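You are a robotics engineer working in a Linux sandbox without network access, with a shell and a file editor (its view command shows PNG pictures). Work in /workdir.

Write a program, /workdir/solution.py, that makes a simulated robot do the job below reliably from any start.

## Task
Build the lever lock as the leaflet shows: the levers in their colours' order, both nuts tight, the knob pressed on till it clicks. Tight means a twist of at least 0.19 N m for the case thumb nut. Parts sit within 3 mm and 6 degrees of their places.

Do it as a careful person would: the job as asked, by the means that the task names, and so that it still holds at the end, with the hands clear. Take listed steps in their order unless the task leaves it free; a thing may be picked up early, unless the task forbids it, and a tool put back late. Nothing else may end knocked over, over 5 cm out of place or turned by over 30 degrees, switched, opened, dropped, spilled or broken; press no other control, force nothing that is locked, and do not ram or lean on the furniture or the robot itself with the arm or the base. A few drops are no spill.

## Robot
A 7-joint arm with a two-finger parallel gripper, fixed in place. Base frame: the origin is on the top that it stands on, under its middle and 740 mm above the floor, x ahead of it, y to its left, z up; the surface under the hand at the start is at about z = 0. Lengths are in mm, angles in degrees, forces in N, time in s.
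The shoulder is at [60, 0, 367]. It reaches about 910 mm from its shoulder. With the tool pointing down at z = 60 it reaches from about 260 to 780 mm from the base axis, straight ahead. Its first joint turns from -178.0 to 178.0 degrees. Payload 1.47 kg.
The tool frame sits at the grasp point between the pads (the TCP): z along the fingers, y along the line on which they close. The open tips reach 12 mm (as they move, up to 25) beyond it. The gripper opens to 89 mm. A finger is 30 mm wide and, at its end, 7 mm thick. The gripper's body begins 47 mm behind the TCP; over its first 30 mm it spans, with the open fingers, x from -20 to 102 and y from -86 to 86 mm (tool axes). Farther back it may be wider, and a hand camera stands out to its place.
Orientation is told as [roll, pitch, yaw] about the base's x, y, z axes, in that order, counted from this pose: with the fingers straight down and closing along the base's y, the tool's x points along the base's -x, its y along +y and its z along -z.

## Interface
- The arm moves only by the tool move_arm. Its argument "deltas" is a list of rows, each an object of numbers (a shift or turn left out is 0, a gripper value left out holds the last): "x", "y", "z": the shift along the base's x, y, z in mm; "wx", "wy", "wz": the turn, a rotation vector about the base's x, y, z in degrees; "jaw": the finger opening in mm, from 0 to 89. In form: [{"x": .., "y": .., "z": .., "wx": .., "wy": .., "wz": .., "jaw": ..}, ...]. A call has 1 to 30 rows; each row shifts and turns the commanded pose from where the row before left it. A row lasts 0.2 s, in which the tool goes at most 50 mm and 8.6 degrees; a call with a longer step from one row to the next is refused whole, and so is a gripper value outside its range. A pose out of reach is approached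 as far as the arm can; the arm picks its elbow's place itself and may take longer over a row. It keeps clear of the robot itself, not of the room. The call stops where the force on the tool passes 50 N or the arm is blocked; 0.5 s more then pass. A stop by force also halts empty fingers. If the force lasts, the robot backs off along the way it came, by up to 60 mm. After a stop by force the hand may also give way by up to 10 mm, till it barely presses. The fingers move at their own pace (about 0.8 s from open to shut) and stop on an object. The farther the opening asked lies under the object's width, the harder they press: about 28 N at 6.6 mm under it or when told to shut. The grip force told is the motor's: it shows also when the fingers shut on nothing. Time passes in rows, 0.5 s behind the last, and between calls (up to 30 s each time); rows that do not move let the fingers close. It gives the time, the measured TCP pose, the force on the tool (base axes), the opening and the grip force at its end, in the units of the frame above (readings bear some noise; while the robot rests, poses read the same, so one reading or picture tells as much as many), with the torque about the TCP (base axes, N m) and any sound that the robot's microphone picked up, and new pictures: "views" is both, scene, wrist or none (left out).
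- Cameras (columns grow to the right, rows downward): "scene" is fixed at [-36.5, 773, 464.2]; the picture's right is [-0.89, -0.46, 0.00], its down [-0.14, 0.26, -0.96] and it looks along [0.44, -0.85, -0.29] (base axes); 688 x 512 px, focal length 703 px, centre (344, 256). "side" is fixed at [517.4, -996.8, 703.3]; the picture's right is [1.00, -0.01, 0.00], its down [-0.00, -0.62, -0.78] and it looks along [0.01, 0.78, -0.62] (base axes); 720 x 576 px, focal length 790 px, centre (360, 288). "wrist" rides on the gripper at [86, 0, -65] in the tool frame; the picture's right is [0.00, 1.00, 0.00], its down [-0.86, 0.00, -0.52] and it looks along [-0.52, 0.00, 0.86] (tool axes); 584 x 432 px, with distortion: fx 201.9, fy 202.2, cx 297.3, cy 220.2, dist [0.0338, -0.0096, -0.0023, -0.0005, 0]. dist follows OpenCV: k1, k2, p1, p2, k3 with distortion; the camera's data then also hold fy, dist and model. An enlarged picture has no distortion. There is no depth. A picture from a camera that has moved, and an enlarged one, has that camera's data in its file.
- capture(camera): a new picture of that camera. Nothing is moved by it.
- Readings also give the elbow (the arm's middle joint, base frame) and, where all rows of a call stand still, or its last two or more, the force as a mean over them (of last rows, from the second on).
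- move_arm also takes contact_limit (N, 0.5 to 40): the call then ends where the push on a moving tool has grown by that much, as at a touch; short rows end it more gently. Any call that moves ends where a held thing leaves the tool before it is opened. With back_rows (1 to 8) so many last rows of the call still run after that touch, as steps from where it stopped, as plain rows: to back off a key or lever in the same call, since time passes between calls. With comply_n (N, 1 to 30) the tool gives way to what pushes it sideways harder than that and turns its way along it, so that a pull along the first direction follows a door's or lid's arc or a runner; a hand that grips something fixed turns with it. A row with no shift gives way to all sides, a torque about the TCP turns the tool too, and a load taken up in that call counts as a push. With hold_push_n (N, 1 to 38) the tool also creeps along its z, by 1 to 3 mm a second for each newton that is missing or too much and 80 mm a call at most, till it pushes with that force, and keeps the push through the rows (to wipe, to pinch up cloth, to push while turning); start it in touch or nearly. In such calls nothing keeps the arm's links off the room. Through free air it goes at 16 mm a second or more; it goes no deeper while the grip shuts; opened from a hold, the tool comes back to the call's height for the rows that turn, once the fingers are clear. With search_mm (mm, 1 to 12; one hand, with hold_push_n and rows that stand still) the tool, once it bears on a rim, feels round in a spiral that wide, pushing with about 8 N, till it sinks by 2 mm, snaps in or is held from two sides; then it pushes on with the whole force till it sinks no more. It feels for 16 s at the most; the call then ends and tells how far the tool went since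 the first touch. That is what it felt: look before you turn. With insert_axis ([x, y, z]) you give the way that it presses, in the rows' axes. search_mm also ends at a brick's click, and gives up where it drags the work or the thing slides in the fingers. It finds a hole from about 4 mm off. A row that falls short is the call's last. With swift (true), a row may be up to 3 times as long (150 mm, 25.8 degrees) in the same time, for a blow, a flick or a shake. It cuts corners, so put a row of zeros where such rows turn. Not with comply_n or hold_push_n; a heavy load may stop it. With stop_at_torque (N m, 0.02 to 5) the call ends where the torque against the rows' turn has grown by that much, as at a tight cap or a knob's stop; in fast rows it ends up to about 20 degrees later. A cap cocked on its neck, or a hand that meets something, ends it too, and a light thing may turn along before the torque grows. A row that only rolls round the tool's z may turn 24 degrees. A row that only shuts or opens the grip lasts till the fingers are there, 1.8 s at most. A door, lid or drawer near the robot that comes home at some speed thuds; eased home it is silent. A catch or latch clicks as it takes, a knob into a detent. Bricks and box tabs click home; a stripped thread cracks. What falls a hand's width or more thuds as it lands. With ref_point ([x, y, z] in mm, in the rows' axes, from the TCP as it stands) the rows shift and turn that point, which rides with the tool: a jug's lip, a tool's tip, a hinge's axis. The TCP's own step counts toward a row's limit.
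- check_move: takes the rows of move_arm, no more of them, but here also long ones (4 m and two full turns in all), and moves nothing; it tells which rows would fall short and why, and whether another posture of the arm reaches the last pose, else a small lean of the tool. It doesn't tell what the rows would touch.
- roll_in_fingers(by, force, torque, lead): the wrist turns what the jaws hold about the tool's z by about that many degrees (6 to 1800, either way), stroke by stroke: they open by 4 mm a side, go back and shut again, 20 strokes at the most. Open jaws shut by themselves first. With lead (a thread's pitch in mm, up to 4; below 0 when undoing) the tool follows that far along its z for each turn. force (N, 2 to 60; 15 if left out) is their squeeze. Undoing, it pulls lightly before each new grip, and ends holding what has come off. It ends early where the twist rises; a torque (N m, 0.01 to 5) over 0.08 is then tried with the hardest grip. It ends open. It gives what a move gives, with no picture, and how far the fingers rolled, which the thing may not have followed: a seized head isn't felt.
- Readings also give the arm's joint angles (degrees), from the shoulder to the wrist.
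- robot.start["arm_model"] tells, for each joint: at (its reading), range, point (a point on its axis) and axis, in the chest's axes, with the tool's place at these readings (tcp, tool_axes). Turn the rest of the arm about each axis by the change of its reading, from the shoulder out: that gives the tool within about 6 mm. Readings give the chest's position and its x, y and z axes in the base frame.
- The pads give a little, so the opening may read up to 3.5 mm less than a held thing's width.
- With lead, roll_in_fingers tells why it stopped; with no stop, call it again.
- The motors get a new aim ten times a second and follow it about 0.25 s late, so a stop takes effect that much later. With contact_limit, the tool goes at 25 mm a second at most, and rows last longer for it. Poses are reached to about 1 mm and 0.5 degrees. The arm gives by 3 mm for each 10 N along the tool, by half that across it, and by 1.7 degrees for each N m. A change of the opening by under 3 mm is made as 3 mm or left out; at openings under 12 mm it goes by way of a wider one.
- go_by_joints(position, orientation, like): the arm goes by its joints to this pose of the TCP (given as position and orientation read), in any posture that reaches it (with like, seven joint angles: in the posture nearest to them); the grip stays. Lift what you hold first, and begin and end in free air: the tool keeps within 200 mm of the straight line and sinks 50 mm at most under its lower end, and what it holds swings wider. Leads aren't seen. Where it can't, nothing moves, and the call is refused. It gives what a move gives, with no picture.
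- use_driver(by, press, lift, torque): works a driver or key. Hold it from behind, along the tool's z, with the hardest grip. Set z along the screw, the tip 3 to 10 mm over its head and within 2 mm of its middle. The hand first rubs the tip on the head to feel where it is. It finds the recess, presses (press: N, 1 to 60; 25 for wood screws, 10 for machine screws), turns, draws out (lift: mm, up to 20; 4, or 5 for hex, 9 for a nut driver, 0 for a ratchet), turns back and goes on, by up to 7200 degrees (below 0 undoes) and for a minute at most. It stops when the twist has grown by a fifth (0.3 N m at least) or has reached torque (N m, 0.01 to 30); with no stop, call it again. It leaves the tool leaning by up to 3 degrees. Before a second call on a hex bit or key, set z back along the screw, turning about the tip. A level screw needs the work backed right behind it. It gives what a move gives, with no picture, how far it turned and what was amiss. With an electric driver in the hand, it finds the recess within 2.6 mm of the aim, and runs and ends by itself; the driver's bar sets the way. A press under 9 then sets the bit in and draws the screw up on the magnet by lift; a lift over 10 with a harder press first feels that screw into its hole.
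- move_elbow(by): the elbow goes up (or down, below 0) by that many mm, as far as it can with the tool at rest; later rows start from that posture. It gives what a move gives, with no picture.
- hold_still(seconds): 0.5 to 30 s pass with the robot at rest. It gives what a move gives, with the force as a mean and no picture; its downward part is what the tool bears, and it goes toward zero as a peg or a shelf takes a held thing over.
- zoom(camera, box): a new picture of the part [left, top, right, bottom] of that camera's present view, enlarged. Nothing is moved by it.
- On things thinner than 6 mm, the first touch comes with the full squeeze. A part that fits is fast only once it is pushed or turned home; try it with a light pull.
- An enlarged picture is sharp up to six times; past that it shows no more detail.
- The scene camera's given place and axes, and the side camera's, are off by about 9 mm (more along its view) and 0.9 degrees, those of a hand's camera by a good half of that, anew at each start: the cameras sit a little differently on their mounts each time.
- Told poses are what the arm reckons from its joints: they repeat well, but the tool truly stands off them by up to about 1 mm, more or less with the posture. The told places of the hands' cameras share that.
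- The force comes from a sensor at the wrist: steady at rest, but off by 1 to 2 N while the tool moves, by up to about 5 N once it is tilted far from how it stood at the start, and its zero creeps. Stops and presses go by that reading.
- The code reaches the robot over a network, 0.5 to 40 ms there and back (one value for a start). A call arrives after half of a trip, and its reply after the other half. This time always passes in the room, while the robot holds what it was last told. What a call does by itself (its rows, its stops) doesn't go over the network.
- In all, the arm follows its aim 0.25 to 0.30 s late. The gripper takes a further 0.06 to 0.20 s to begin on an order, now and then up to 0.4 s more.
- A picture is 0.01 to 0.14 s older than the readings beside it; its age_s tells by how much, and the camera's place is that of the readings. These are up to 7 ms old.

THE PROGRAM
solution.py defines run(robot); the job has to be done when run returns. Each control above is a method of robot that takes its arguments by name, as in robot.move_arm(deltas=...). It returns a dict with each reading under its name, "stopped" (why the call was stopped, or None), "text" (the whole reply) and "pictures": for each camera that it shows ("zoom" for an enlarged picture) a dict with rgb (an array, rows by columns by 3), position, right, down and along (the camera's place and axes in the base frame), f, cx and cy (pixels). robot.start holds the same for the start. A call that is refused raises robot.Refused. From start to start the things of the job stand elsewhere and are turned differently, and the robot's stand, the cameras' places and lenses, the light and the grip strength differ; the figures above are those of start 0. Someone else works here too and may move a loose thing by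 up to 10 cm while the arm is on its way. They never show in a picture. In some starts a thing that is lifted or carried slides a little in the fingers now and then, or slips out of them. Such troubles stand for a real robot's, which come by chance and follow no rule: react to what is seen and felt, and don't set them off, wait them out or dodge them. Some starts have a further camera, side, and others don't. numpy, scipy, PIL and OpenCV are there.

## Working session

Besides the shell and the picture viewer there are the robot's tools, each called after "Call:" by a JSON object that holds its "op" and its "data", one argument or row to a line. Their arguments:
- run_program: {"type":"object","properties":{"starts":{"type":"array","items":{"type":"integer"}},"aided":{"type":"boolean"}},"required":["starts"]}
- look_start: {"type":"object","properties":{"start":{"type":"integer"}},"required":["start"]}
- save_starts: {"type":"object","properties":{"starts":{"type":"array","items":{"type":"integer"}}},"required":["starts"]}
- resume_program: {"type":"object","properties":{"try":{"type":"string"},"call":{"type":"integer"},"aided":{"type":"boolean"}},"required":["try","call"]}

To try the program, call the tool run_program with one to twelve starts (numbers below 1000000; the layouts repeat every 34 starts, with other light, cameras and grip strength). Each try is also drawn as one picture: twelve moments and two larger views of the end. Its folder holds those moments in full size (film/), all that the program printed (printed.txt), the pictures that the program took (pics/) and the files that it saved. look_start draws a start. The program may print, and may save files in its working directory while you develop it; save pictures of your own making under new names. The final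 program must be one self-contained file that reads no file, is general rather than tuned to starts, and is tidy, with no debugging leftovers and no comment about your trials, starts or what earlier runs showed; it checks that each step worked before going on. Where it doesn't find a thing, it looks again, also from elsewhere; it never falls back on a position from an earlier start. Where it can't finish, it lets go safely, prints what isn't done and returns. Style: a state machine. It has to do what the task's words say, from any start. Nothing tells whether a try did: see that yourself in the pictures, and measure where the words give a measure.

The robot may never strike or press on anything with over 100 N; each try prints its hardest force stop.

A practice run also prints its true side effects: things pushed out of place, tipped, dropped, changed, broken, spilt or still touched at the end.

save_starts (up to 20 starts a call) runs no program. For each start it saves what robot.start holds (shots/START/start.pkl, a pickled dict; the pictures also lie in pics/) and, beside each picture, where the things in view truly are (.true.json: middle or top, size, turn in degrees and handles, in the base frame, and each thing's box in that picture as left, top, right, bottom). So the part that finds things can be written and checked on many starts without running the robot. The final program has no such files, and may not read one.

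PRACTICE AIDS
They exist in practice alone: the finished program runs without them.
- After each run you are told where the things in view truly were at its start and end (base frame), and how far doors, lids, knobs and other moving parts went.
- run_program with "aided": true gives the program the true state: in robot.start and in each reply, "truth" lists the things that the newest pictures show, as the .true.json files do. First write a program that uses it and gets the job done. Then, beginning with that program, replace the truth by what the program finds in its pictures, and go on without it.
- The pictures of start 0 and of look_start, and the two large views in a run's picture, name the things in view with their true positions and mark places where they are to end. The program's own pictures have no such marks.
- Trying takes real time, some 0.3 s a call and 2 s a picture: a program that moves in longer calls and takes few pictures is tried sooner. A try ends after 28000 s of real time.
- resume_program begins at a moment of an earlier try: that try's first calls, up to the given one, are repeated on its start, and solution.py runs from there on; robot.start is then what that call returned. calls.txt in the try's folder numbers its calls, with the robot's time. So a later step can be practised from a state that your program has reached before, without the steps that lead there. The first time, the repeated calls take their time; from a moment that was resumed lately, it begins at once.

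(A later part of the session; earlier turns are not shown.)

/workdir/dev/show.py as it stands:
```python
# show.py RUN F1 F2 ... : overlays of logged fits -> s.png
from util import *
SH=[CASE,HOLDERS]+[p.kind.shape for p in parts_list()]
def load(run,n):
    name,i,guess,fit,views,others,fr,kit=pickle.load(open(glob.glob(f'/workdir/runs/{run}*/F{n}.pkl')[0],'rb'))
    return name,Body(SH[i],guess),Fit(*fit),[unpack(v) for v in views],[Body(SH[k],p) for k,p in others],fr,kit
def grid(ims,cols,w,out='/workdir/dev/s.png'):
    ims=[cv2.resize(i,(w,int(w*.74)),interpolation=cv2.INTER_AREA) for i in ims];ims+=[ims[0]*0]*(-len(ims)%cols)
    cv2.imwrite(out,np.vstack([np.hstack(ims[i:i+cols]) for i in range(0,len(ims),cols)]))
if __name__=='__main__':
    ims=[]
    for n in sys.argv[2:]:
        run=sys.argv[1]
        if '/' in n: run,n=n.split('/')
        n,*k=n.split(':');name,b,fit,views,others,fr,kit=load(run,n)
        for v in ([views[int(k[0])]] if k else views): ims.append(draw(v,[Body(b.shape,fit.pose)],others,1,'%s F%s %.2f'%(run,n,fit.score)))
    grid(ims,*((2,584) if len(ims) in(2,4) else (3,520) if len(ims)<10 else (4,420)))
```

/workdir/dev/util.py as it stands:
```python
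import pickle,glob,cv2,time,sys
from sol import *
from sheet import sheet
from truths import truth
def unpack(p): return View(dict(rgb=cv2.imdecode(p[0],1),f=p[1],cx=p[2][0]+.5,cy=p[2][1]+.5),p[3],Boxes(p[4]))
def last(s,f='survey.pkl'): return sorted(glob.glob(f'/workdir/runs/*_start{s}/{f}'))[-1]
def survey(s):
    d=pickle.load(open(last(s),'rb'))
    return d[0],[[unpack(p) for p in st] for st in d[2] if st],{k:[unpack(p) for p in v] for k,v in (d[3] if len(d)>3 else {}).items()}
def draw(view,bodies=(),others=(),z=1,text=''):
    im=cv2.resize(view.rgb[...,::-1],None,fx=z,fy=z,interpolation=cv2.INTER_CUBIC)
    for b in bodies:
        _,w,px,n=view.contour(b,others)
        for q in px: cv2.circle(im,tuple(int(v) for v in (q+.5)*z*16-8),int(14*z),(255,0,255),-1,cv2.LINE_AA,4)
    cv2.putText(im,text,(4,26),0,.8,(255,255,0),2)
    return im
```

Call:
{"op": "run_program", "data": {
  "starts": [68,74,75,76,78,81,82,83]
}}

```text
start 68: the program ran to its end; ended at 1091 s after 816 calls; force stops 0; side effects: none; picture: runs/035_start68/film.png
truly, at the start (base frame, mm): dead bolt middle [387.0, -129.0, 31.0], turned 45.0 degrees; red lock lever middle [411.0, 39.0, 21.0], turned -45.0 degrees; yellow lock lever middle [329.0, -43.0, 21.0], turned -45.0 degrees; green lock lever middle [452.0, 80.0, 21.0], turned -45.0 degrees; blue lock lever middle [288.0, -84.0, 21.0], turned -45.0 degrees; white lock lever middle [370.0, -2.0, 21.0], turned -45.0 degrees; key curtain middle [653.0, -369.0, 23.0], turned -96.0 degrees; latch follower middle [696.0, -504.0, 25.0], turned 43.0 degrees; latch bolt middle [665.0, -94.0, 20.0], turned -44.0 degrees; bolt keep middle [583.0, -490.0, 16.0], turned 28.0 degrees; clear lock cover middle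 [769.0, -295.0, 27.0], turned -45.0 degrees; knob spindle middle [499.0, -293.0, 41.0], turned -45.0 degrees; bit key middle [544.0, -339.0, 53.0], turned -45.0 degrees; case thumb nut middle [462.0, -383.0, 7.0], turned 88.0 degrees; case thumb nut middle [384.0, -304.0, 7.0], turned 144.0 degrees; door knob middle [747.0, -436.0, 33.0], turned 126.0 degrees
truly, at the end (base frame, mm): dead bolt middle [553.0, -213.0, 46.0], turned -45.0 degrees; red lock lever middle [538.0, -197.0, 38.0], turned -45.0 degrees; yellow lock lever middle [538.0, -198.0, 41.0], turned -45.0 degrees; green lock lever middle [537.0, -197.0, 44.0], turned -45.0 degrees; blue lock lever middle [537.0, -197.0, 47.0], turned -44.0 degrees; white lock lever middle [538.0, -198.0, 50.0], turned -44.0 degrees; key curtain middle [564.0, -184.0, 45.0], turned -47.0 degrees; latch follower middle [540.0, -129.0, 47.0], turned -45.0 degrees; latch bolt middle [598.0, -176.0, 42.0], turned -46.0 degrees; bolt keep middle [616.0, -241.0, 45.0], turned -45.0 degrees; clear lock cover middle [551.0, -177.0, 68.0], turned -45.0 degrees; knob spindle middle [546.0, -123.0, 62.0], turned -45.0 degrees; bit key middle [564.0, -185.0, 75.0], turned -46.0 degrees; case thumb nut middle [488.0, -157.0, 72.0], turned -112.0 degrees; case thumb nut middle [591.0, -210.0, 72.0], turned -75.0 degrees; door knob middle [546.0, -123.0, 90.0], turned -161.0 degrees
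Trouble: the fingers met something on their way to the latch bolt
kit [550.7 -177.1 0.1] -45.0
The lock is built.

start 74: the program ran to its end; ended at 1145 s after 824 calls; force stops 0; side effects: none; picture: runs/035_start74/film.png
truly, at the start (base frame, mm): dead bolt middle [250.0, -135.0, 24.0], turned 43.0 degrees; red lock lever middle [305.0, 3.0, 21.0], turned -45.0 degrees; yellow lock lever middle [223.0, -79.0, 21.0], turned -45.0 degrees; green lock lever middle [346.0, 45.0, 21.0], turned -45.0 degrees; blue lock lever middle [182.0, -120.0, 21.0], turned -45.0 degrees; white lock lever middle [264.0, -38.0, 21.0], turned -45.0 degrees; key curtain middle [513.0, -378.0, 23.0], turned -45.0 degrees; latch follower middle [659.0, -512.0, 8.0], turned 85.0 degrees; latch bolt middle [389.0, -57.0, 20.0], turned 45.0 degrees; bolt keep middle [471.0, -537.0, 22.0], turned -24.0 degrees; clear lock cover middle [663.0, -330.0, 27.0], turned -45.0 degrees; knob spindle middle [392.0, -329.0, 41.0], turned -45.0 degrees; bit key middle [438.0, -375.0, 53.0], turned -45.0 degrees; case thumb nut middle [328.0, -365.0, 7.0], turned 73.0 degrees; case thumb nut middle [248.0, -311.0, 7.0], turned 140.0 degrees; door knob middle [608.0, -453.0, 33.0], turned -45.0 degrees
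truly, at the end (base frame, mm): dead bolt middle [447.0, -248.0, 46.0], turned -45.0 degrees; red lock lever middle [431.0, -232.0, 38.0], turned -45.0 degrees; yellow lock lever middle [431.0, -232.0, 41.0], turned -45.0 degrees; green lock lever middle [431.0, -232.0, 44.0], turned -45.0 degrees; blue lock lever middle [431.0, -232.0, 47.0], turned -45.0 degrees; white lock lever middle [431.0, -232.0, 50.0], turned -45.0 degrees; key curtain middle [456.0, -218.0, 45.0], turned -45.0 degrees; latch follower middle [432.0, -163.0, 47.0], turned -46.0 degrees; latch bolt middle [491.0, -211.0, 42.0], turned -45.0 degrees; bolt keep middle [509.0, -276.0, 45.0], turned -45.0 degrees; clear lock cover middle [444.0, -211.0, 68.0], turned -45.0 degrees; knob spindle middle [439.0, -158.0, 62.0], turned -46.0 degrees; bit key middle [456.0, -218.0, 75.0], turned -44.0 degrees; case thumb nut middle [382.0, -192.0, 72.0], turned -66.0 degrees; case thumb nut middle [484.0, -245.0, 72.0], turned -83.0 degrees; door knob middle [439.0, -158.0, 90.0], turned -15.0 degrees
kit [444.1 -211.8 -0.0] -45.1
The lock is built.

start 75: the program ran to its end; ended at 1083 s after 759 calls; force stops 0; side effects: none; picture: runs/035_start75/film.png
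truly, at the start (base frame, mm): dead bolt middle [423.0, -93.0, 31.0], turned 45.0 degrees; red lock lever middle [446.0, 74.0, 21.0], turned -45.0 degrees; yellow lock lever middle [364.0, -8.0, 21.0], turned -45.0 degrees; green lock lever middle [487.0, 115.0, 21.0], turned -45.0 degrees; blue lock lever middle [323.0, -49.0, 21.0], turned -45.0 degrees; white lock lever middle [405.0, 33.0, 21.0], turned -45.0 degrees; key curtain middle [673.0, -324.0, 23.0], turned -45.0 degrees; latch follower middle [717.0, -456.0, 25.0], turned 138.0 degrees; latch bolt middle [520.0, 12.0, 20.0], turned -168.0 degrees; bolt keep middle [646.0, -380.0, 27.0], turned 45.0 degrees; clear lock cover middle [804.0, -260.0, 27.0], turned -45.0 degrees; knob spindle middle [534.0, -258.0, 41.0], turned -45.0 degrees; bit key middle [580.0, -304.0, 53.0], turned -45.0 degrees; case thumb nut middle [526.0, -336.0, 7.0], turned -96.0 degrees; case thumb nut middle [398.0, -240.0, 7.0], turned -154.0 degrees; door knob middle [739.0, -353.0, 33.0], turned 53.0 degrees
truly, at the end (base frame, mm): dead bolt middle [589.0, -178.0, 46.0], turned -45.0 degrees; red lock lever middle [572.0, -162.0, 38.0], turned -45.0 degrees; yellow lock lever middle [573.0, -161.0, 41.0], turned -45.0 degrees; green lock lever middle [573.0, -161.0, 44.0], turned -45.0 degrees; blue lock lever middle [572.0, -162.0, 47.0], turned -45.0 degrees; white lock lever middle [573.0, -162.0, 50.0], turned -45.0 degrees; key curtain middle [599.0, -148.0, 45.0], turned -44.0 degrees; latch follower middle [575.0, -93.0, 47.0], turned -47.0 degrees; latch bolt middle [633.0, -140.0, 42.0], turned -45.0 degrees; bolt keep middle [651.0, -206.0, 45.0], turned -45.0 degrees; clear lock cover middle [586.0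, -140.0, 68.0], turned -45.0 degrees; knob spindle middle [581.0, -88.0, 63.0], turned -47.0 degrees; bit key middle [599.0, -148.0, 75.0], turned -45.0 degrees; case thumb nut middle [524.0, -121.0, 72.0], turned 149.0 degrees; case thumb nut middle [626.0, -174.0, 72.0], turned -8.0 degrees; door knob middle [581.0, -87.0, 90.0], turned 24.0 degrees
kit [586.5 -141.0 0.0] -45.0
The lock is built.

start 76: the program ran to its end; ended at 1164 s after 807 calls; force stops 0; side effects: none; picture: runs/035_start76/film.png
truly, at the start (base frame, mm): dead bolt middle [330.0, -132.0, 31.0], turned 56.0 degrees; red lock lever middle [340.0, 39.0, 21.0], turned -45.0 degrees; yellow lock lever middle [258.0, -43.0, 21.0], turned -45.0 degrees; green lock lever middle [381.0, 80.0, 21.0], turned -45.0 degrees; blue lock lever middle [217.0, -84.0, 21.0], turned -45.0 degrees; white lock lever middle [299.0, -2.0, 21.0], turned -45.0 degrees; key curtain middle [527.0, -513.0, 12.0], turned 8.0 degrees; latch follower middle [583.0, -385.0, 25.0], turned -45.0 degrees; latch bolt middle [613.0, -119.0, 20.0], turned 147.0 degrees; bolt keep middle [421.0, -402.0, 15.0], turned -133.0 degrees; clear lock cover middle [698.0, -295.0, 27.0], turned -45.0 degrees; knob spindle middle [428.0, -293.0, 41.0], turned -45.0 degrees; bit key middle [474.0, -339.0, 53.0], turned -45.0 degrees; case thumb nut middle [322.0, -331.0, 7.0], turned -84.0 degrees; case thumb nut middle [354.0, -257.0, 18.0], turned 119.0 degrees; door knob middle [677.0, -430.0, 33.0], turned -83.0 degrees
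truly, at the end (base frame, mm): dead bolt middle [484.0, -212.0, 46.0], turned -45.0 degrees; red lock lever middle [467.0, -196.0, 38.0], turned -46.0 degrees; yellow lock lever middle [467.0, -196.0, 41.0], turned -45.0 degrees; green lock lever middle [467.0, -196.0, 44.0], turned -46.0 degrees; blue lock lever middle [467.0, -196.0, 47.0], turned -46.0 degrees; white lock lever middle [467.0, -196.0, 50.0], turned -46.0 degrees; key curtain middle [493.0, -183.0, 45.0], turned -46.0 degrees; latch follower middle [469.0, -127.0, 47.0], turned -45.0 degrees; latch bolt middle [527.0, -175.0, 42.0], turned -46.0 degrees; bolt keep middle [545.0, -240.0, 45.0], turned -45.0 degrees; clear lock cover middle [480.0, -175.0, 68.0], turned -45.0 degrees; knob spindle middle [474.0, -121.0, 62.0], turned -46.0 degrees; bit key middle [492.0, -182.0, 75.0], turned -47.0 degrees; case thumb nut middle [521.0, -209.0, 72.0], turned 101.0 degrees; case thumb nut middle [418.0, -155.0, 72.0], turned -72.0 degrees; door knob middle [474.0, -121.0, 90.0], turned -127.0 degrees
Trouble: the dead bolt slipped
kit [480.3 -175.2 -0.0] -45.0
The lock is built.

start 78: the program ran to its end; ended at 1041 s after 737 calls; force stops 0; side effects: none; picture: runs/035_start78/film.png
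truly, at the start (base frame, mm): dead bolt middle [352.0, -164.0, 31.0], turned 45.0 degrees; red lock lever middle [376.0, 3.0, 21.0], turned -45.0 degrees; yellow lock lever middle [293.0, -79.0, 21.0], turned -45.0 degrees; green lock lever middle [417.0, 45.0, 21.0], turned -45.0 degrees; blue lock lever middle [252.0, -120.0, 21.0], turned -45.0 degrees; white lock lever middle [335.0, -38.0, 21.0], turned -45.0 degrees; key curtain middle [595.0, -392.0, 23.0], turned -90.0 degrees; latch follower middle [625.0, -476.0, 25.0], turned -92.0 degrees; latch bolt middle [464.0, -24.0, 20.0], turned -160.0 degrees; bolt keep middle [497.0, -467.0, 16.0], turned 52.0 degrees; clear lock cover middle [733.0, -330.0, 27.0], turned -45.0 degrees; knob spindle middle [463.0, -329.0, 41.0], turned -45.0 degrees; bit key middle [509.0, -375.0, 53.0], turned -45.0 degrees; case thumb nut middle [379.0, -313.0, 12.0], turned -35.0 degrees; case thumb nut middle [372.0, -409.0, 7.0], turned -12.0 degrees; door knob middle [694.0, -431.0, 33.0], turned -51.0 degrees
truly, at the end (base frame, mm): dead bolt middle [517.0, -247.0, 46.0], turned -45.0 degrees; red lock lever middle [502.0, -231.0, 38.0], turned -45.0 degrees; yellow lock lever middle [502.0, -232.0, 41.0], turned -46.0 degrees; green lock lever middle [502.0, -232.0, 44.0], turned -45.0 degrees; blue lock lever middle [502.0, -232.0, 47.0], turned -45.0 degrees; white lock lever middle [501.0, -232.0, 50.0], turned -45.0 degrees; key curtain middle [528.0, -218.0, 45.0], turned -46.0 degrees; latch follower middle [504.0, -162.0, 47.0], turned -47.0 degrees; latch bolt middle [563.0, -211.0, 42.0], turned -45.0 degrees; bolt keep middle [580.0, -276.0, 45.0], turned -45.0 degrees; clear lock cover middle [515.0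, -211.0, 68.0], turned -45.0 degrees; knob spindle middle [510.0, -157.0, 62.0], turned -48.0 degrees; bit key middle [527.0, -217.0, 75.0], turned -46.0 degrees; case thumb nut middle [453.0, -191.0, 72.0], turned -13.0 degrees; case thumb nut middle [555.0, -244.0, 72.0], turned 142.0 degrees; door knob middle [510.0, -157.0, 90.0], turned -89.0 degrees
kit [515.2 -211.4 0.0] -45.2
The lock is built.

start 81: the program ran to its end; ended at 1173 s after 831 calls; force stops 0; side effects: none; picture: runs/035_start81/film.png
truly, at the start (base frame, mm): dead bolt middle [281.0, -93.0, 31.0], turned 45.0 degrees; red lock lever middle [305.0, 74.0, 21.0], turned -45.0 degrees; yellow lock lever middle [223.0, -8.0, 21.0], turned -45.0 degrees; green lock lever middle [346.0, 115.0, 21.0], turned -45.0 degrees; blue lock lever middle [182.0, -49.0, 21.0], turned -45.0 degrees; white lock lever middle [264.0, 33.0, 21.0], turned -45.0 degrees; key curtain middle [500.0, -289.0, 23.0], turned 122.0 degrees; latch follower middle [548.0, -350.0, 25.0], turned -45.0 degrees; latch bolt middle [435.0, 49.0, 20.0], turned 138.0 degrees; bolt keep middle [499.0, -448.0, 24.0], turned 130.0 degrees; clear lock cover middle [663.0, -260.0, 27.0], turned -45.0 degrees; knob spindle middle [392.0, -258.0, 41.0], turned -45.0 degrees; bit key middle [438.0, -304.0, 53.0], turned -45.0 degrees; case thumb nut middle [332.0, -203.0, 18.0], turned -68.0 degrees; case thumb nut middle [275.0, -330.0, 7.0], turned 104.0 degrees; door knob middle [699.0, -466.0, 21.0], turned -11.0 degrees
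truly, at the end (base frame, mm): dead bolt middle [446.0, -177.0, 46.0], turned -45.0 degrees; red lock lever middle [431.0, -161.0, 38.0], turned -45.0 degrees; yellow lock lever middle [430.0, -162.0, 41.0], turned -45.0 degrees; green lock lever middle [431.0, -161.0, 44.0], turned -45.0 degrees; blue lock lever middle [430.0, -161.0, 47.0], turned -45.0 degrees; white lock lever middle [431.0, -161.0, 50.0], turned -45.0 degrees; key curtain middle [457.0, -147.0, 45.0], turned -45.0 degrees; latch follower middle [433.0, -93.0, 47.0], turned -46.0 degrees; latch bolt middle [492.0, -140.0, 42.0], turned -45.0 degrees; bolt keep middle [509.0, -206.0, 45.0], turned -45.0 degrees; clear lock cover middle [444.0, -140.0, 68.0], turned -45.0 degrees; knob spindle middle [439.0, -87.0, 62.0], turned -46.0 degrees; bit key middle [456.0, -146.0, 75.0], turned -44.0 degrees; case thumb nut middle [382.0, -121.0, 72.0], turned 69.0 degrees; case thumb nut middle [484.0, -174.0, 72.0], turned -97.0 degrees; door knob middle [439.0, -87.0, 90.0], turned 68.0 degrees
kit [444.8 -140.6 -0.1] -44.9
The lock is built.

start 82: the program ran to its end; ended at 1067 s after 727 calls; force stops 0; side effects: none; picture: runs/035_start82/film.png
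truly, at the start (base frame, mm): dead bolt middle [317.0, -129.0, 31.0], turned 45.0 degrees; red lock lever middle [340.0, 39.0, 21.0], turned -45.0 degrees; yellow lock lever middle [258.0, -43.0, 21.0], turned -45.0 degrees; green lock lever middle [381.0, 80.0, 21.0], turned -45.0 degrees; blue lock lever middle [217.0, -84.0, 21.0], turned -45.0 degrees; white lock lever middle [299.0, -2.0, 21.0], turned -45.0 degrees; key curtain middle [577.0, -521.0, 9.0], turned -44.0 degrees; latch follower middle [583.0, -385.0, 25.0], turned -45.0 degrees; latch bolt middle [390.0, -18.0, 20.0], turned 45.0 degrees; bolt keep middle [505.0, -477.0, 22.0], turned 176.0 degrees; clear lock cover middle [698.0, -295.0, 27.0], turned -45.0 degrees; knob spindle middle [428.0, -293.0, 41.0], turned -45.0 degrees; bit key middle [474.0, -339.0, 53.0], turned -45.0 degrees; case thumb nut middle [270.0, -375.0, 7.0], turned -151.0 degrees; case thumb nut middle [319.0, -190.0, 18.0], turned -105.0 degrees; door knob middle [652.0, -429.0, 33.0], turned -49.0 degrees
truly, at the end (base frame, mm): dead bolt middle [483.0, -213.0, 46.0], turned -46.0 degrees; red lock lever middle [467.0, -197.0, 38.0], turned -45.0 degrees; yellow lock lever middle [467.0, -197.0, 41.0], turned -45.0 degrees; green lock lever middle [467.0, -197.0, 44.0], turned -45.0 degrees; blue lock lever middle [466.0, -198.0, 47.0], turned -45.0 degrees; white lock lever middle [466.0, -197.0, 50.0], turned -45.0 degrees; key curtain middle [493.0, -184.0, 45.0], turned -45.0 degrees; latch follower middle [470.0, -129.0, 47.0], turned -44.0 degrees; latch bolt middle [528.0, -176.0, 42.0], turned -45.0 degrees; bolt keep middle [545.0, -242.0, 45.0], turned -45.0 degrees; clear lock cover middle [480.0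, -176.0, 68.0], turned -45.0 degrees; knob spindle middle [475.0, -122.0, 63.0], turned -44.0 degrees; bit key middle [493.0, -184.0, 75.0], turned -47.0 degrees; case thumb nut middle [520.0, -210.0, 72.0], turned 19.0 degrees; case thumb nut middle [418.0, -157.0, 72.0], turned 51.0 degrees; door knob middle [474.0, -122.0, 90.0], turned -92.0 degrees
kit [480.7 -177.0 -0.0] -45.0
The lock is built.

start 83: the program ran to its end; ended at 1106 s after 762 calls; force stops 0; side effects: none; picture: runs/035_start83/film.png
truly, at the start (base frame, mm): dead bolt middle [246.0, -199.0, 31.0], turned 45.0 degrees; red lock lever middle [269.0, -32.0, 21.0], turned -45.0 degrees; yellow lock lever middle [187.0, -114.0, 21.0], turned -45.0 degrees; green lock lever middle [310.0, 9.0, 21.0], turned -45.0 degrees; blue lock lever middle [146.0, -155.0, 21.0], turned -45.0 degrees; white lock lever middle [228.0, -73.0, 21.0], turned -45.0 degrees; key curtain middle [477.0, -414.0, 23.0], turned -45.0 degrees; latch follower middle [531.0, -525.0, 25.0], turned -23.0 degrees; latch bolt middle [354.0, -92.0, 20.0], turned 45.0 degrees; bolt keep middle [469.0, -554.0, 16.0], turned 44.0 degrees; clear lock cover middle [627.0, -366.0, 27.0], turned -45.0 degrees; knob spindle middle [357.0, -364.0, 41.0], turned -45.0 degrees; bit key middle [403.0, -410.0, 53.0], turned -45.0 degrees; case thumb nut middle [199.0, -327.0, 7.0], turned 12.0 degrees; case thumb nut middle [300.0, -458.0, 7.0], turned 42.0 degrees; door knob middle [606.0, -482.0, 33.0], turned -128.0 degrees
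truly, at the end (base frame, mm): dead bolt middle [412.0, -284.0, 46.0], turned -45.0 degrees; red lock lever middle [395.0, -268.0, 38.0], turned -45.0 degrees; yellow lock lever middle [396.0, -268.0, 41.0], turned -45.0 degrees; green lock lever middle [396.0, -268.0, 44.0], turned -45.0 degrees; blue lock lever middle [396.0, -268.0, 47.0], turned -45.0 degrees; white lock lever middle [396.0, -267.0, 50.0], turned -44.0 degrees; key curtain middle [423.0, -255.0, 45.0], turned -44.0 degrees; latch follower middle [398.0, -199.0, 47.0], turned -47.0 degrees; latch bolt middle [457.0, -247.0, 42.0], turned -45.0 degrees; bolt keep middle [474.0, -313.0, 45.0], turned -46.0 degrees; clear lock cover middle [409.0, -247.0, 68.0], turned -45.0 degrees; knob spindle middle [404.0, -194.0, 62.0], turned -47.0 degrees; bit key middle [423.0, -255.0, 75.0], turned -42.0 degrees; case thumb nut middle [347.0, -227.0, 72.0], turned 165.0 degrees; case thumb nut middle [450.0, -281.0, 72.0], turned -150.0 degrees; door knob middle [404.0, -194.0, 90.0], turned -76.0 degrees
kit [409.4 -247.4 0.0] -45.1
The lock is built.
```

```bash
cd /workdir; dev/S 035; dev/I 035; dev/J 035; grep -n -B14 "FAILURE" runs/035_start68/log.txt | cut -c1-190; grep -B12 "FAILURE" runs/035_start76/log.txt | cut -c1-190
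```

```text
035_start68 real 1657 curtai:epii latch:ep!335 Seepi cover:epii second:epiit
035_start74 real 1749 dead:epii follow:epTepTepiii latch:epii first :eeepit second:epiit spindl:epii key:epii
035_start75 real 1623 follow:epiii latch:epii cover:epiiepi
035_start76 real 1707 dead:ep!101 epi latch:epii keep:epTeepTepi second:epiit
035_start78 real 1569 curtai:epii latch:epii second:epTepit
035_start81 real 1797 follow:epii cover:epii spindl:epii knob:epTepik key:epiiiiiiiiiiiiii
035_start82 real 1690 curtai:epTepi first :epiit
035_start83 real 1708 second:epitt key:epii
035_start74 follower 1.0,0.3,3(-0.1,-0.2,0.9) 0.4,0.9,2(-0.3,-0.0,1.1) 0.0,0.0,0(-0.4,-0.0,1.0)
035_start74 key -0.9,0.0,41(-0.2,0.2,-0.3) -0.3,-0.1,0(-0.1,-0.1,0.0) 0.0,0.0,0(-0.1,0.2,0.8)
035_start75 follower 0.3,-0.5,3(0.1,-0.1,1.2) 0.4,-0.4,3(0.7,0.7,0.4) 0.0,0.0,0(0.1,-0.1,0.4)
035_start81 key -2.8,-0.7,36(-0.3,0.1,1.0) -2.3,-0.4,36(0.3,0.1,0.4) -1.7,-1.1,41(0.1,0.1,0.7) -1.6,-0.2,41(-0.5,-0.8,0.8) -1.2,-1.1,41(0.4,-0.1,0.6) 1.2,-0.9,40(0.1,-0.1,0.5) 3.1,-1.2,40(0.1,-0.1,1.1) 4.9,-0.4,39(-0.3,0.0,0.3) 9.2,-1.9,39(-0.4,0.1,0.4) 13.4,-0.5,38(0.2,0.1,0.7) 12.3,-0.3,37(0.2,0.2,0.2) 2.9,-1.6,41(0.1,0.1,0.8) -0.4,-0.2,11(-1.1,-0.4,0.0) 0.0,0.0,0(-0.7,-0.1,0.3)
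035_start83 key 0.3,-0.4,42(0.1,-0.1,0.0) -0.4,-0.1,0(-0.2,0.1,-0.1) 0.0,0.0,0(0.3,-0.1,1.0)
035_start68 elbow calls 4 goby 0 max swivel 0.62 share>.6 0.00 flipped [] [] j5 57.0 j6 2.0 CHECK 0
035_start74 elbow calls 5 goby 0 max swivel 0.72 share>.6 0.01 flipped [] [] j5 57.0 j6 -10.0 CHECK 0
035_start75 elbow calls 5 goby 0 max swivel 0.62 share>.6 0.02 flipped [] [] j5 51.0 j6 -4.0 CHECK 0
035_start76 elbow calls 3 goby 0 max swivel 0.75 share>.6 0.01 flipped ['181'] ['235'] j5 80.0 j6 10.0 CHECK 0
035_start78 elbow calls 3 goby 0 max swivel 0.65 share>.6 0.01 flipped [] [] j5 65.0 j6 5.0 CHECK 0
035_start81 elbow calls 9 goby 0 max swivel 0.87 share>.6 0.03 flipped [] [] j5 77.0 j6 5.0 CHECK 0
035_start82 elbow calls 6 goby 0 max swivel 0.76 share>.6 0.02 flipped [] [] j5 55.0 j6 4.0 CHECK 0
035_start83 elbow calls 4 goby 1 max swivel 0.76 share>.6 0.00 flipped ['106'] ['133'] j5 85.0 j6 8.0 CHECK 0
457-    #331 t422 move_a n28 d[57.4 41.9 -14.2] -> [25.7 152.2 103.5] F[-0.3 -0.4 0.6] M[0.08 -0.03 -0.01] w88.4 j[3 47 -14 88 14 47 128] 
458-      miss [0.7 -0.0 -0.2]
459-  F42 best_fit latch bolt score 0.55 seen 629 moved [0.1 -0.2 -0.3 -0.0 0.1 0.0] at [23.0 138.5 20.2] tilt 0.0
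460-== choose_grip latch bolt call 332 real 594 mem 349
461-== approach latch bolt call 332 real 595 mem 349
462-  plan seat cost 1.9 w10/21 tip [5.0 0.0 0.7] pick r616 roll 34 lean 0,0  end r570 roll 26 lean 0,0 tilt 0
463-    #334 t429 move_a n19 d[-7.7 -11.6 -20.4] -> [28.7 137.8 83.2] F[-0.1 -0.4 0.1] M[0.08 0.0 0.01] w20.7 j[-14 47 6 90 -6 43 38] 
464-      miss [0.7 -0.8 0.0]
465-== pick latch bolt call 335 real 599 mem 349
466-    #336 t431 move_a n6 d[-0.1 1.0 -21.3] contact=4 -> [28.1 138.7 61.4] F[-0.5 -0.3 0.0] M[0.06 -0.06 0.0] w20.7 j[-14 50 6 89 -6 42 38] 
467-      miss [0.3 -0.0 -0.5]
468-    #337 t433 move_a n11 d[-0.1 0.1 -24.9] contact=3 -> [28.0 139.2 46.4] F[-0.3 -0.2 0.3] M[0.05 -0.04 0.01] w20.7 j[-14 52 6 88 -6 40 38] stopped in row 8: TOUCH; the commanded pose no
469-    #338 t434 move_a n2 d[-0.0 -0.0 0.7] -> [27.9 139.0 47.3] F[0.1 0.0 0.0] M[0.03 0.02 0.0] w20.7 
470-      miss [-0.1 -0.2 0.2]
471:!! FAILURE the fingers met something on their way to the latch bolt
== pick dead bolt call 96 real 178 mem 364
    #97 t108 move_a n5 d[-1.0 0.0 -17.2] contact=4 -> [-138.8 -65.5 67.6] F[0.6 0.2 0.0] M[-0.02 0.08 -0.02] w36.8 
      miss [0.6 -0.2 -0.3]
    #98 t111 move_a n11 d[-0.1 0.3 -24.9] contact=3 -> [-138.5 -65.5 43.0] F[0.5 0.2 -0.1] M[-0.03 0.07 -0.01] w36.8 j[-13 18 -12 156 -42 10 -39] 
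      miss [0.9 -0.2 0.1]
    #99 t112 move_a n1 d[0.0 0.0 0.0] -> [-138.6 -65.4 43.0] F[0.3 0.7 0.0] M[-0.11 0.13 -0.02] w26.0 
== lift dead bolt call 99 real 183 mem 364
    #100 t113 move_a n4 d[0.0 0.0 13.0] contact=25 -> [-138.6 -65.7 56.0] F[0.5 0.2 -2.4] M[-0.05 0.09 -0.02] w26.0 
      miss [0.2 -0.3 0.0]
  F1 fit_in_hand dead bolt score 0.62 seen 199 moved [-0.3 0.7 -0.3 0.0 0.1 -0.0] at [-136.7 -76.0 43.8] tilt 0.4
== carry dead bolt call 101 real 186 mem 364
    #103 t115 move_a n20 d[154.2 -95.8 56.6] -> [-93.4 -52.9 110.8] F[0.6 0.6 -0.2] M[-0.08 0.09 -0.01] w0.0 j[-18 8 -4 150 -14 27 -40] stopped in row 6: the held thing left the tool; the co
!! FAILURE the dead bolt slipped
```

View /workdir/runs/035_start68/film.png

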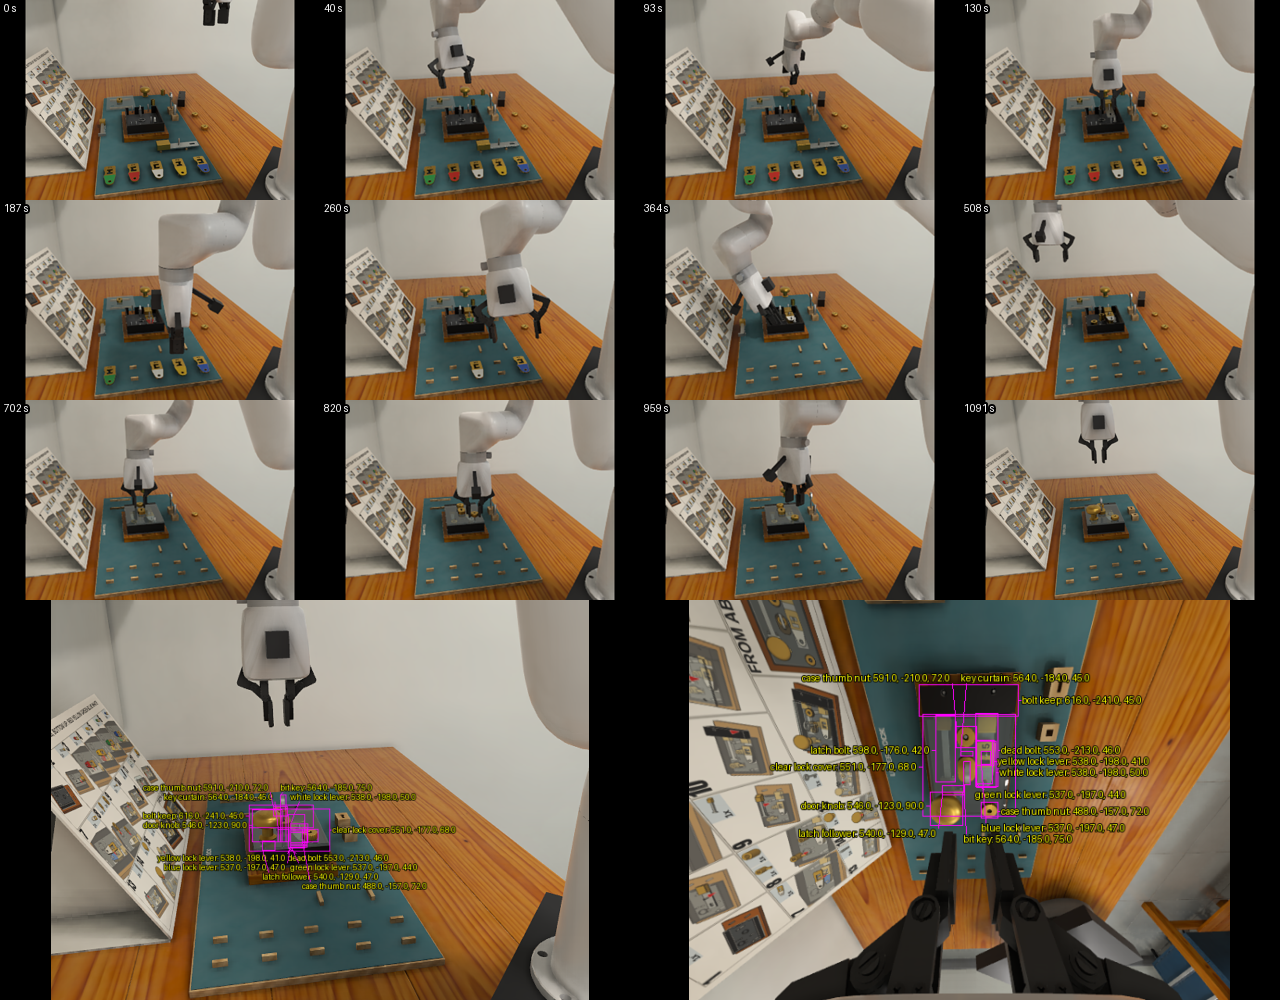

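```bash
cd /workdir; grep -n "== inspect key" runs/035_start81/log.txt; awk '/== inspect key/{f=1} f' runs/035_start81/log.txt | grep -E "^  F|plan|contact=2.5|kit" | sed 's/move_a //; s/; the commanded.*//' | cut -c1-160; awk '/== inspect cover/{f=1} /== inspect first/{f=0} f' runs/035_start75/log.txt | grep -E "^  F|plan|contact=2.5|kit|==" | sed 's/move_a //; s/; the commanded.*//' | cut -c1-160
```

```text
1142:== inspect key call 711 real 1560 mem 372
  F82 best_fit key score 0.57 seen 236 moved [-0.5 0.2 -0.3 0.5 0.3 0.2] at [110.4 -120.1 53.1] tilt 0.5
  plan seat cost 0.7 w6/17 tip [0.0 0.0 56.7] pick r485 roll 6 lean 0,0  end r424 roll 24 lean 0,0 tilt 0
  F83 fit_in_hand key score 0.69 seen 91 moved [-0.4 0.5 -0.3 0.3 -0.3 0.0] at [109.9 -121.0 85.3] tilt 0.6
  F84 fit_in_hand key score 0.68 seen 86 moved [0.2 -0.2 0.0 -0.4 -0.0 1.3] at [14.1 4.0 128.3] tilt 0.4
  F85 fit_in_hand key score 0.69 seen 87 moved [0.3 -0.1 0.0 0.0 0.7 0.1] at [14.7 4.1 121.3] tilt 0.8
  kit moved [-0.78 -0.48 0.13] 
    #734 t1072 n30 d[0.0 0.0 -44.1] contact=2.5 -> [13.6 3.7 152.8] F[0.2 -0.2 0.3] M[0.06 0.07 -0.01] w6.0 j[-26 10 5 138 -1 33 24] stopped in row 8: TOUCH
  F86 fit_in_hand key score 0.62 seen 88 moved [0.2 0.0 -0.0 -0.1 0.6 0.1] at [14.2 3.4 120.6] tilt 0.6
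  kit moved [-0.88 -0.67 0.1] 
    #740 t1077 n30 d[-0.1 0.0 -44.2] contact=2.5 -> [14.1 4.0 152.5] F[0.5 -0.5 -0.6] M[0.08 0.06 0.01] w6.0 j[-26 10 5 138 -1 33 23] stopped in row 7: TOUCH
  F87 fit_in_hand key score 0.64 seen 92 moved [0.5 0.1 0.1 -0.0 1.5 0.2] at [14.0 4.1 120.9] tilt 1.7
  kit moved [-0.77 -0.51 0.16] 
    #746 t1082 n30 d[0.0 -0.0 -44.1] contact=2.5 -> [14.7 3.3 157.6] F[0.4 -0.4 0.2] M[0.05 0.04 0.0] w6.0 j[-26 10 5 136 0 36 22] stopped in row 4: TOUCH
  F88 fit_in_hand key score 0.64 seen 90 moved [0.5 -0.0 0.1 -0.0 1.0 -0.1] at [14.7 3.9 121.0] tilt 0.8
  kit moved [-0.76 -0.6 0.12] 
    #754 t1088 n30 d[0.2 -0.5 -43.7] contact=2.5 -> [14.8 4.2 157.7] F[-0.4 -0.5 0.3] M[0.04 0.02 0.0] w6.0 j[-26 10 5 135 1 38 21] stopped in row 4: TOUCH
  F89 fit_in_hand key score 0.64 seen 90 moved [0.3 0.0 0.1 0.0 0.7 -0.3] at [14.5 4.3 121.1] tilt 1.0
  kit moved [-0.89 -0.55 0.21] 
    #762 t1095 n30 d[0.0 0.0 -44.1] contact=2.5 -> [15.2 3.3 157.9] F[0.4 -0.7 0.2] M[0.09 0.09 0.0] w6.0 j[-26 11 5 135 1 38 21] stopped in row 5: TOUCH
  F90 fit_in_hand key score 0.61 seen 101 moved [-0.5 0.1 1.5 -0.3 3.3 0.9] at [12.5 4.4 119.6] tilt 3.0
  kit moved [-0.87 -0.42 0.19] 
    #770 t1102 n30 d[-0.0 0.2 -44.0] contact=2.5 -> [17.6 3.5 157.2] F[0.2 -0.6 0.1] M[0.07 0.03 -0.01] w6.0 j[-27 13 5 131 3 43 19] stopped in row 5: TOUCH
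  F91 fit_in_hand key score 0.58 seen 102 moved [0.4 0.0 0.1 -0.1 2.1 0.1] at [14.2 4.1 121.4] tilt 1.9
  kit moved [-0.99 -0.48 0.05] 
    #776 t1107 n30 d[0.0 0.0 -44.0] contact=2.5 -> [19.5 3.2 156.9] F[0.4 -0.4 0.4] M[0.08 0.05 0.0] w6.0 j[-28 14 5 129 4 46 17] stopped in row 6: TOUCH
  F92 fit_in_hand key score 0.51 seen 99 moved [-0.6 -0.1 3.2 -0.2 1.9 -0.1] at [12.4 4.1 118.3] tilt 2.1
  kit moved [-0.91 -0.51 0.08] 
    #784 t1114 n30 d[-0.0 0.1 -44.1] contact=2.5 -> [21.3 4.0 156.0] F[0.0 -0.3 -0.1] M[0.04 0.01 -0.01] w6.0 j[-28 16 5 127 4 48 16] stopped in row 8: TOUCH
  F93 fit_in_hand key score 0.47 seen 93 moved [-1.1 0.2 0.5 -0.0 3.7 -1.8] at [12.8 3.7 120.7] tilt 3.8
  kit moved [-0.78 -0.47 0.04] 
    #791 t1121 n30 d[0.0 -0.0 -44.0] contact=2.5 -> [25.6 2.5 155.6] F[0.1 -0.3 0.2] M[0.06 0.05 -0.02] w6.0 j[-28 19 4 122 5 54 18] stopped in row 8: TOUCH
  F94 fit_in_hand key score 0.47 seen 102 moved [-1.3 -0.0 4.6 -0.2 0.9 0.3] at [11.3 4.8 116.4] tilt 0.9
  kit moved [-0.76 -0.5 0.04] 
    #799 t1130 n30 d[0.0 0.0 -44.1] contact=2.5 -> [29.8 3.9 154.6] F[0.5 -0.1 0.3] M[0.08 0.05 0.0] w6.0 j[-28 20 4 120 6 55 16] stopped in row 12: TOUCH
  F95 fit_in_hand key score 0.45 seen 110 moved [0.4 -0.1 0.5 -0.1 2.0 1.2] at [14.3 4.0 120.2] tilt 1.9
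  kit moved [-0.75 -0.56 -0.05] 
    #805 t1136 n30 d[0.0 -0.1 -43.8] contact=2.5 -> [28.7 4.1 153.7] F[0.6 -0.4 -0.5] M[0.1 0.07 -0.01] w6.0 j[-28 21 4 118 6 57 15] stopped in row 11: TOUCH
  F96 fit_in_hand key score 0.53 seen 93 moved [-2.6 -0.0 -7.0 0.7 -16.8 -2.1] at [13.9 3.2 128.6] tilt 16.7
  kit moved [-0.87 -0.61 -0.05] 
    #812 t1145 n30 d[-0.0 0.0 -44.1] contact=2.5 -> [19.3 2.8 157.8] F[0.2 -0.3 0.1] M[0.06 0.06 0.01] w6.0 j[-24 10 4 136 -0 35 24] stopped in row 7: TOUCH
  F97 fit_in_hand key score 0.61 seen 97 moved [2.2 0.1 -2.2 -0.3 0.8 2.1] at [15.2 3.5 123.0] tilt 1.0
  kit moved [-1.02 -0.57 0.19] 
    #818 t1154 n30 d[-0.0 0.0 -44.1] contact=2.5 -> [16.0 4.2 127.5] F[-0.7 0.2 -0.6] M[0.11 0.07 0.02] w6.0 j[-24 14 4 137 1 31 21] stopped in row 25: TOUCH
  F98 fit_in_hand key score 0.63 seen 88 moved [0.3 -0.2 0.0 0.2 0.6 -1.2] at [14.7 4.4 120.9] tilt 0.9
  kit moved [-0.74 -0.6 0.07] 
    #826 t1168 n30 d[-0.0 0.0 -44.0] contact=2.5 -> [16.4 4.4 116.7] F[-0.3 -0.1 -0.4] M[0.09 0.03 -0.01] w6.0 j[-24 16 3 136 0 30 22] stopped in row 30: TOUCH
  F99 fit_in_seat key score 0.58 seen 86 moved [-0.2 0.4 0.8 0.2 -2.8 1.2] at [13.8 4.4 75.8] tilt 2.8
== inspect cover call 397 real 718 mem 365
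  F54 best_fit cover score 0.52 seen 457 moved [0.1 0.0 0.1 -0.4 -0.2 0.0] at [237.8 69.9 27.4] tilt 0.1
== choose_grip cover call 404 real 727 mem 365
== approach cover call 404 real 727 mem 365
  plan seat cost 3.4 w24/35 tip [16.6 4.0 12.5] pick r793 roll 25 lean -13,-27  end r550 roll 30 lean -15,-25 tilt 0
== pick cover call 407 real 731 mem 365
== lift cover call 410 real 736 mem 365
  F55 fit_in_hand cover score 0.50 seen 245 moved [0.0 0.2 -0.3 0.1 -0.0 0.1] at [237.2 68.8 39.4] tilt 0.2
== carry cover call 412 real 740 mem 365
== insert cover call 414 real 743 mem 365
  F56 fit_in_hand cover score 0.46 seen 247 moved [-0.1 -0.2 -0.1 0.1 0.0 0.0] at [0.1 -0.2 92.9] tilt 0.1
  F57 fit_in_hand cover score 0.46 seen 247 moved [0.1 0.1 0.1 -0.1 -0.0 0.0] at [0.2 -0.1 85.1] tilt 0.1
  kit moved [-0.21 0.15 0.31] 
    #422 t562 n13 d[-0.0 0.1 -17.5] contact=2.5 -> [4.2 4.8 98.0] F[-0.2 -0.3 -1.7] M[0.02 -0.05 0.06] w23.9 j[19 37 -36 127 -43 -3 82] stopped in row 13: TOUCH
  F58 fit_in_hand cover score 0.45 seen 246 moved [-0.0 -0.0 0.0 0.0 -0.1 -0.0] at [0.3 0.5 84.8] tilt 0.1
  kit moved [-0.19 0.21 0.27] 
    #428 t569 n13 d[0.0 -0.0 -17.5] contact=2.5 -> [4.2 5.3 97.4] F[-0.2 0.0 -1.3] M[-0.01 -0.09 0.05] w23.9 j[19 37 -36 127 -43 -4 81] stopped in row 12: TOUCH
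== release cover call 428 real 768 mem 365
== verify cover call 431 real 773 mem 365
  F59 fit_in_seat cover score 0.61 seen 266 moved [0.0 0.6 2.3 -0.1 -0.1 0.1] at [0.0 0.6 70.8] tilt 0.1
== next_part cover call 432 real 773 mem 365
== inspect cover call 432 real 773 mem 365
  F60 best_fit cover score 0.53 seen 421 moved [-0.0 -0.1 -1.0 0.2 0.1 0.1] at [-0.0 0.5 69.8] tilt 0.1
  kit seen [0.08 -0.13 0.16] 
== choose_grip cover call 439 real 781 mem 365
== approach cover call 439 real 781 mem 365
  plan seat cost 0.8 w24/35 tip [8.0 4.0 4.8] pick r554 roll 29 lean 0,0  end r553 roll 29 lean 0,0 tilt 0
== pick cover call 442 real 784 mem 365
== lift cover call 445 real 789 mem 365
  F61 fit_in_hand cover score 0.40 seen 255 moved [0.0 0.9 -0.1 0.0 0.0 0.1] at [-0.6 -0.4 94.5] tilt 0.1
== carry cover call 447 real 793 mem 365
== insert cover call 449 real 795 mem 365
  F62 fit_in_hand cover score 0.39 seen 255 moved [0.1 0.1 0.0 0.1 0.1 0.0] at [-0.4 0.6 93.0] tilt 0.2
  F63 fit_in_hand cover score 0.41 seen 257 moved [-0.3 -0.1 -0.2 -0.0 -0.1 -0.0] at [0.5 -0.3 85.5] tilt 0.4
  kit moved [-0.24 -0.09 0.14] 
    #457 t603 n13 d[0.1 -0.1 -17.6] contact=2.5 -> [8.4 4.9 91.8] F[0.1 -0.5 -0.1] M[0.0 -0.1 0.01] w23.9 j[-20 36 5 108 -5 35 33] stopped in row 13: TOUCH
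== release cover call 457 real 809 mem 365
== verify cover call 460 real 814 mem 365
  F64 fit_in_seat cover score 0.49 seen 302 moved [-0.3 0.6 0.5 -0.7 0.3 0.0] at [-0.3 0.6 69.0] tilt 0.7
== seated cover call 461 real 816 mem 365
== next_part cover call 461 real 816 mem 365
```

```bash
cd /workdir; python3 dev/show.py 035_start81 84 85 87 90 94 96
```

```text
(no output)
```

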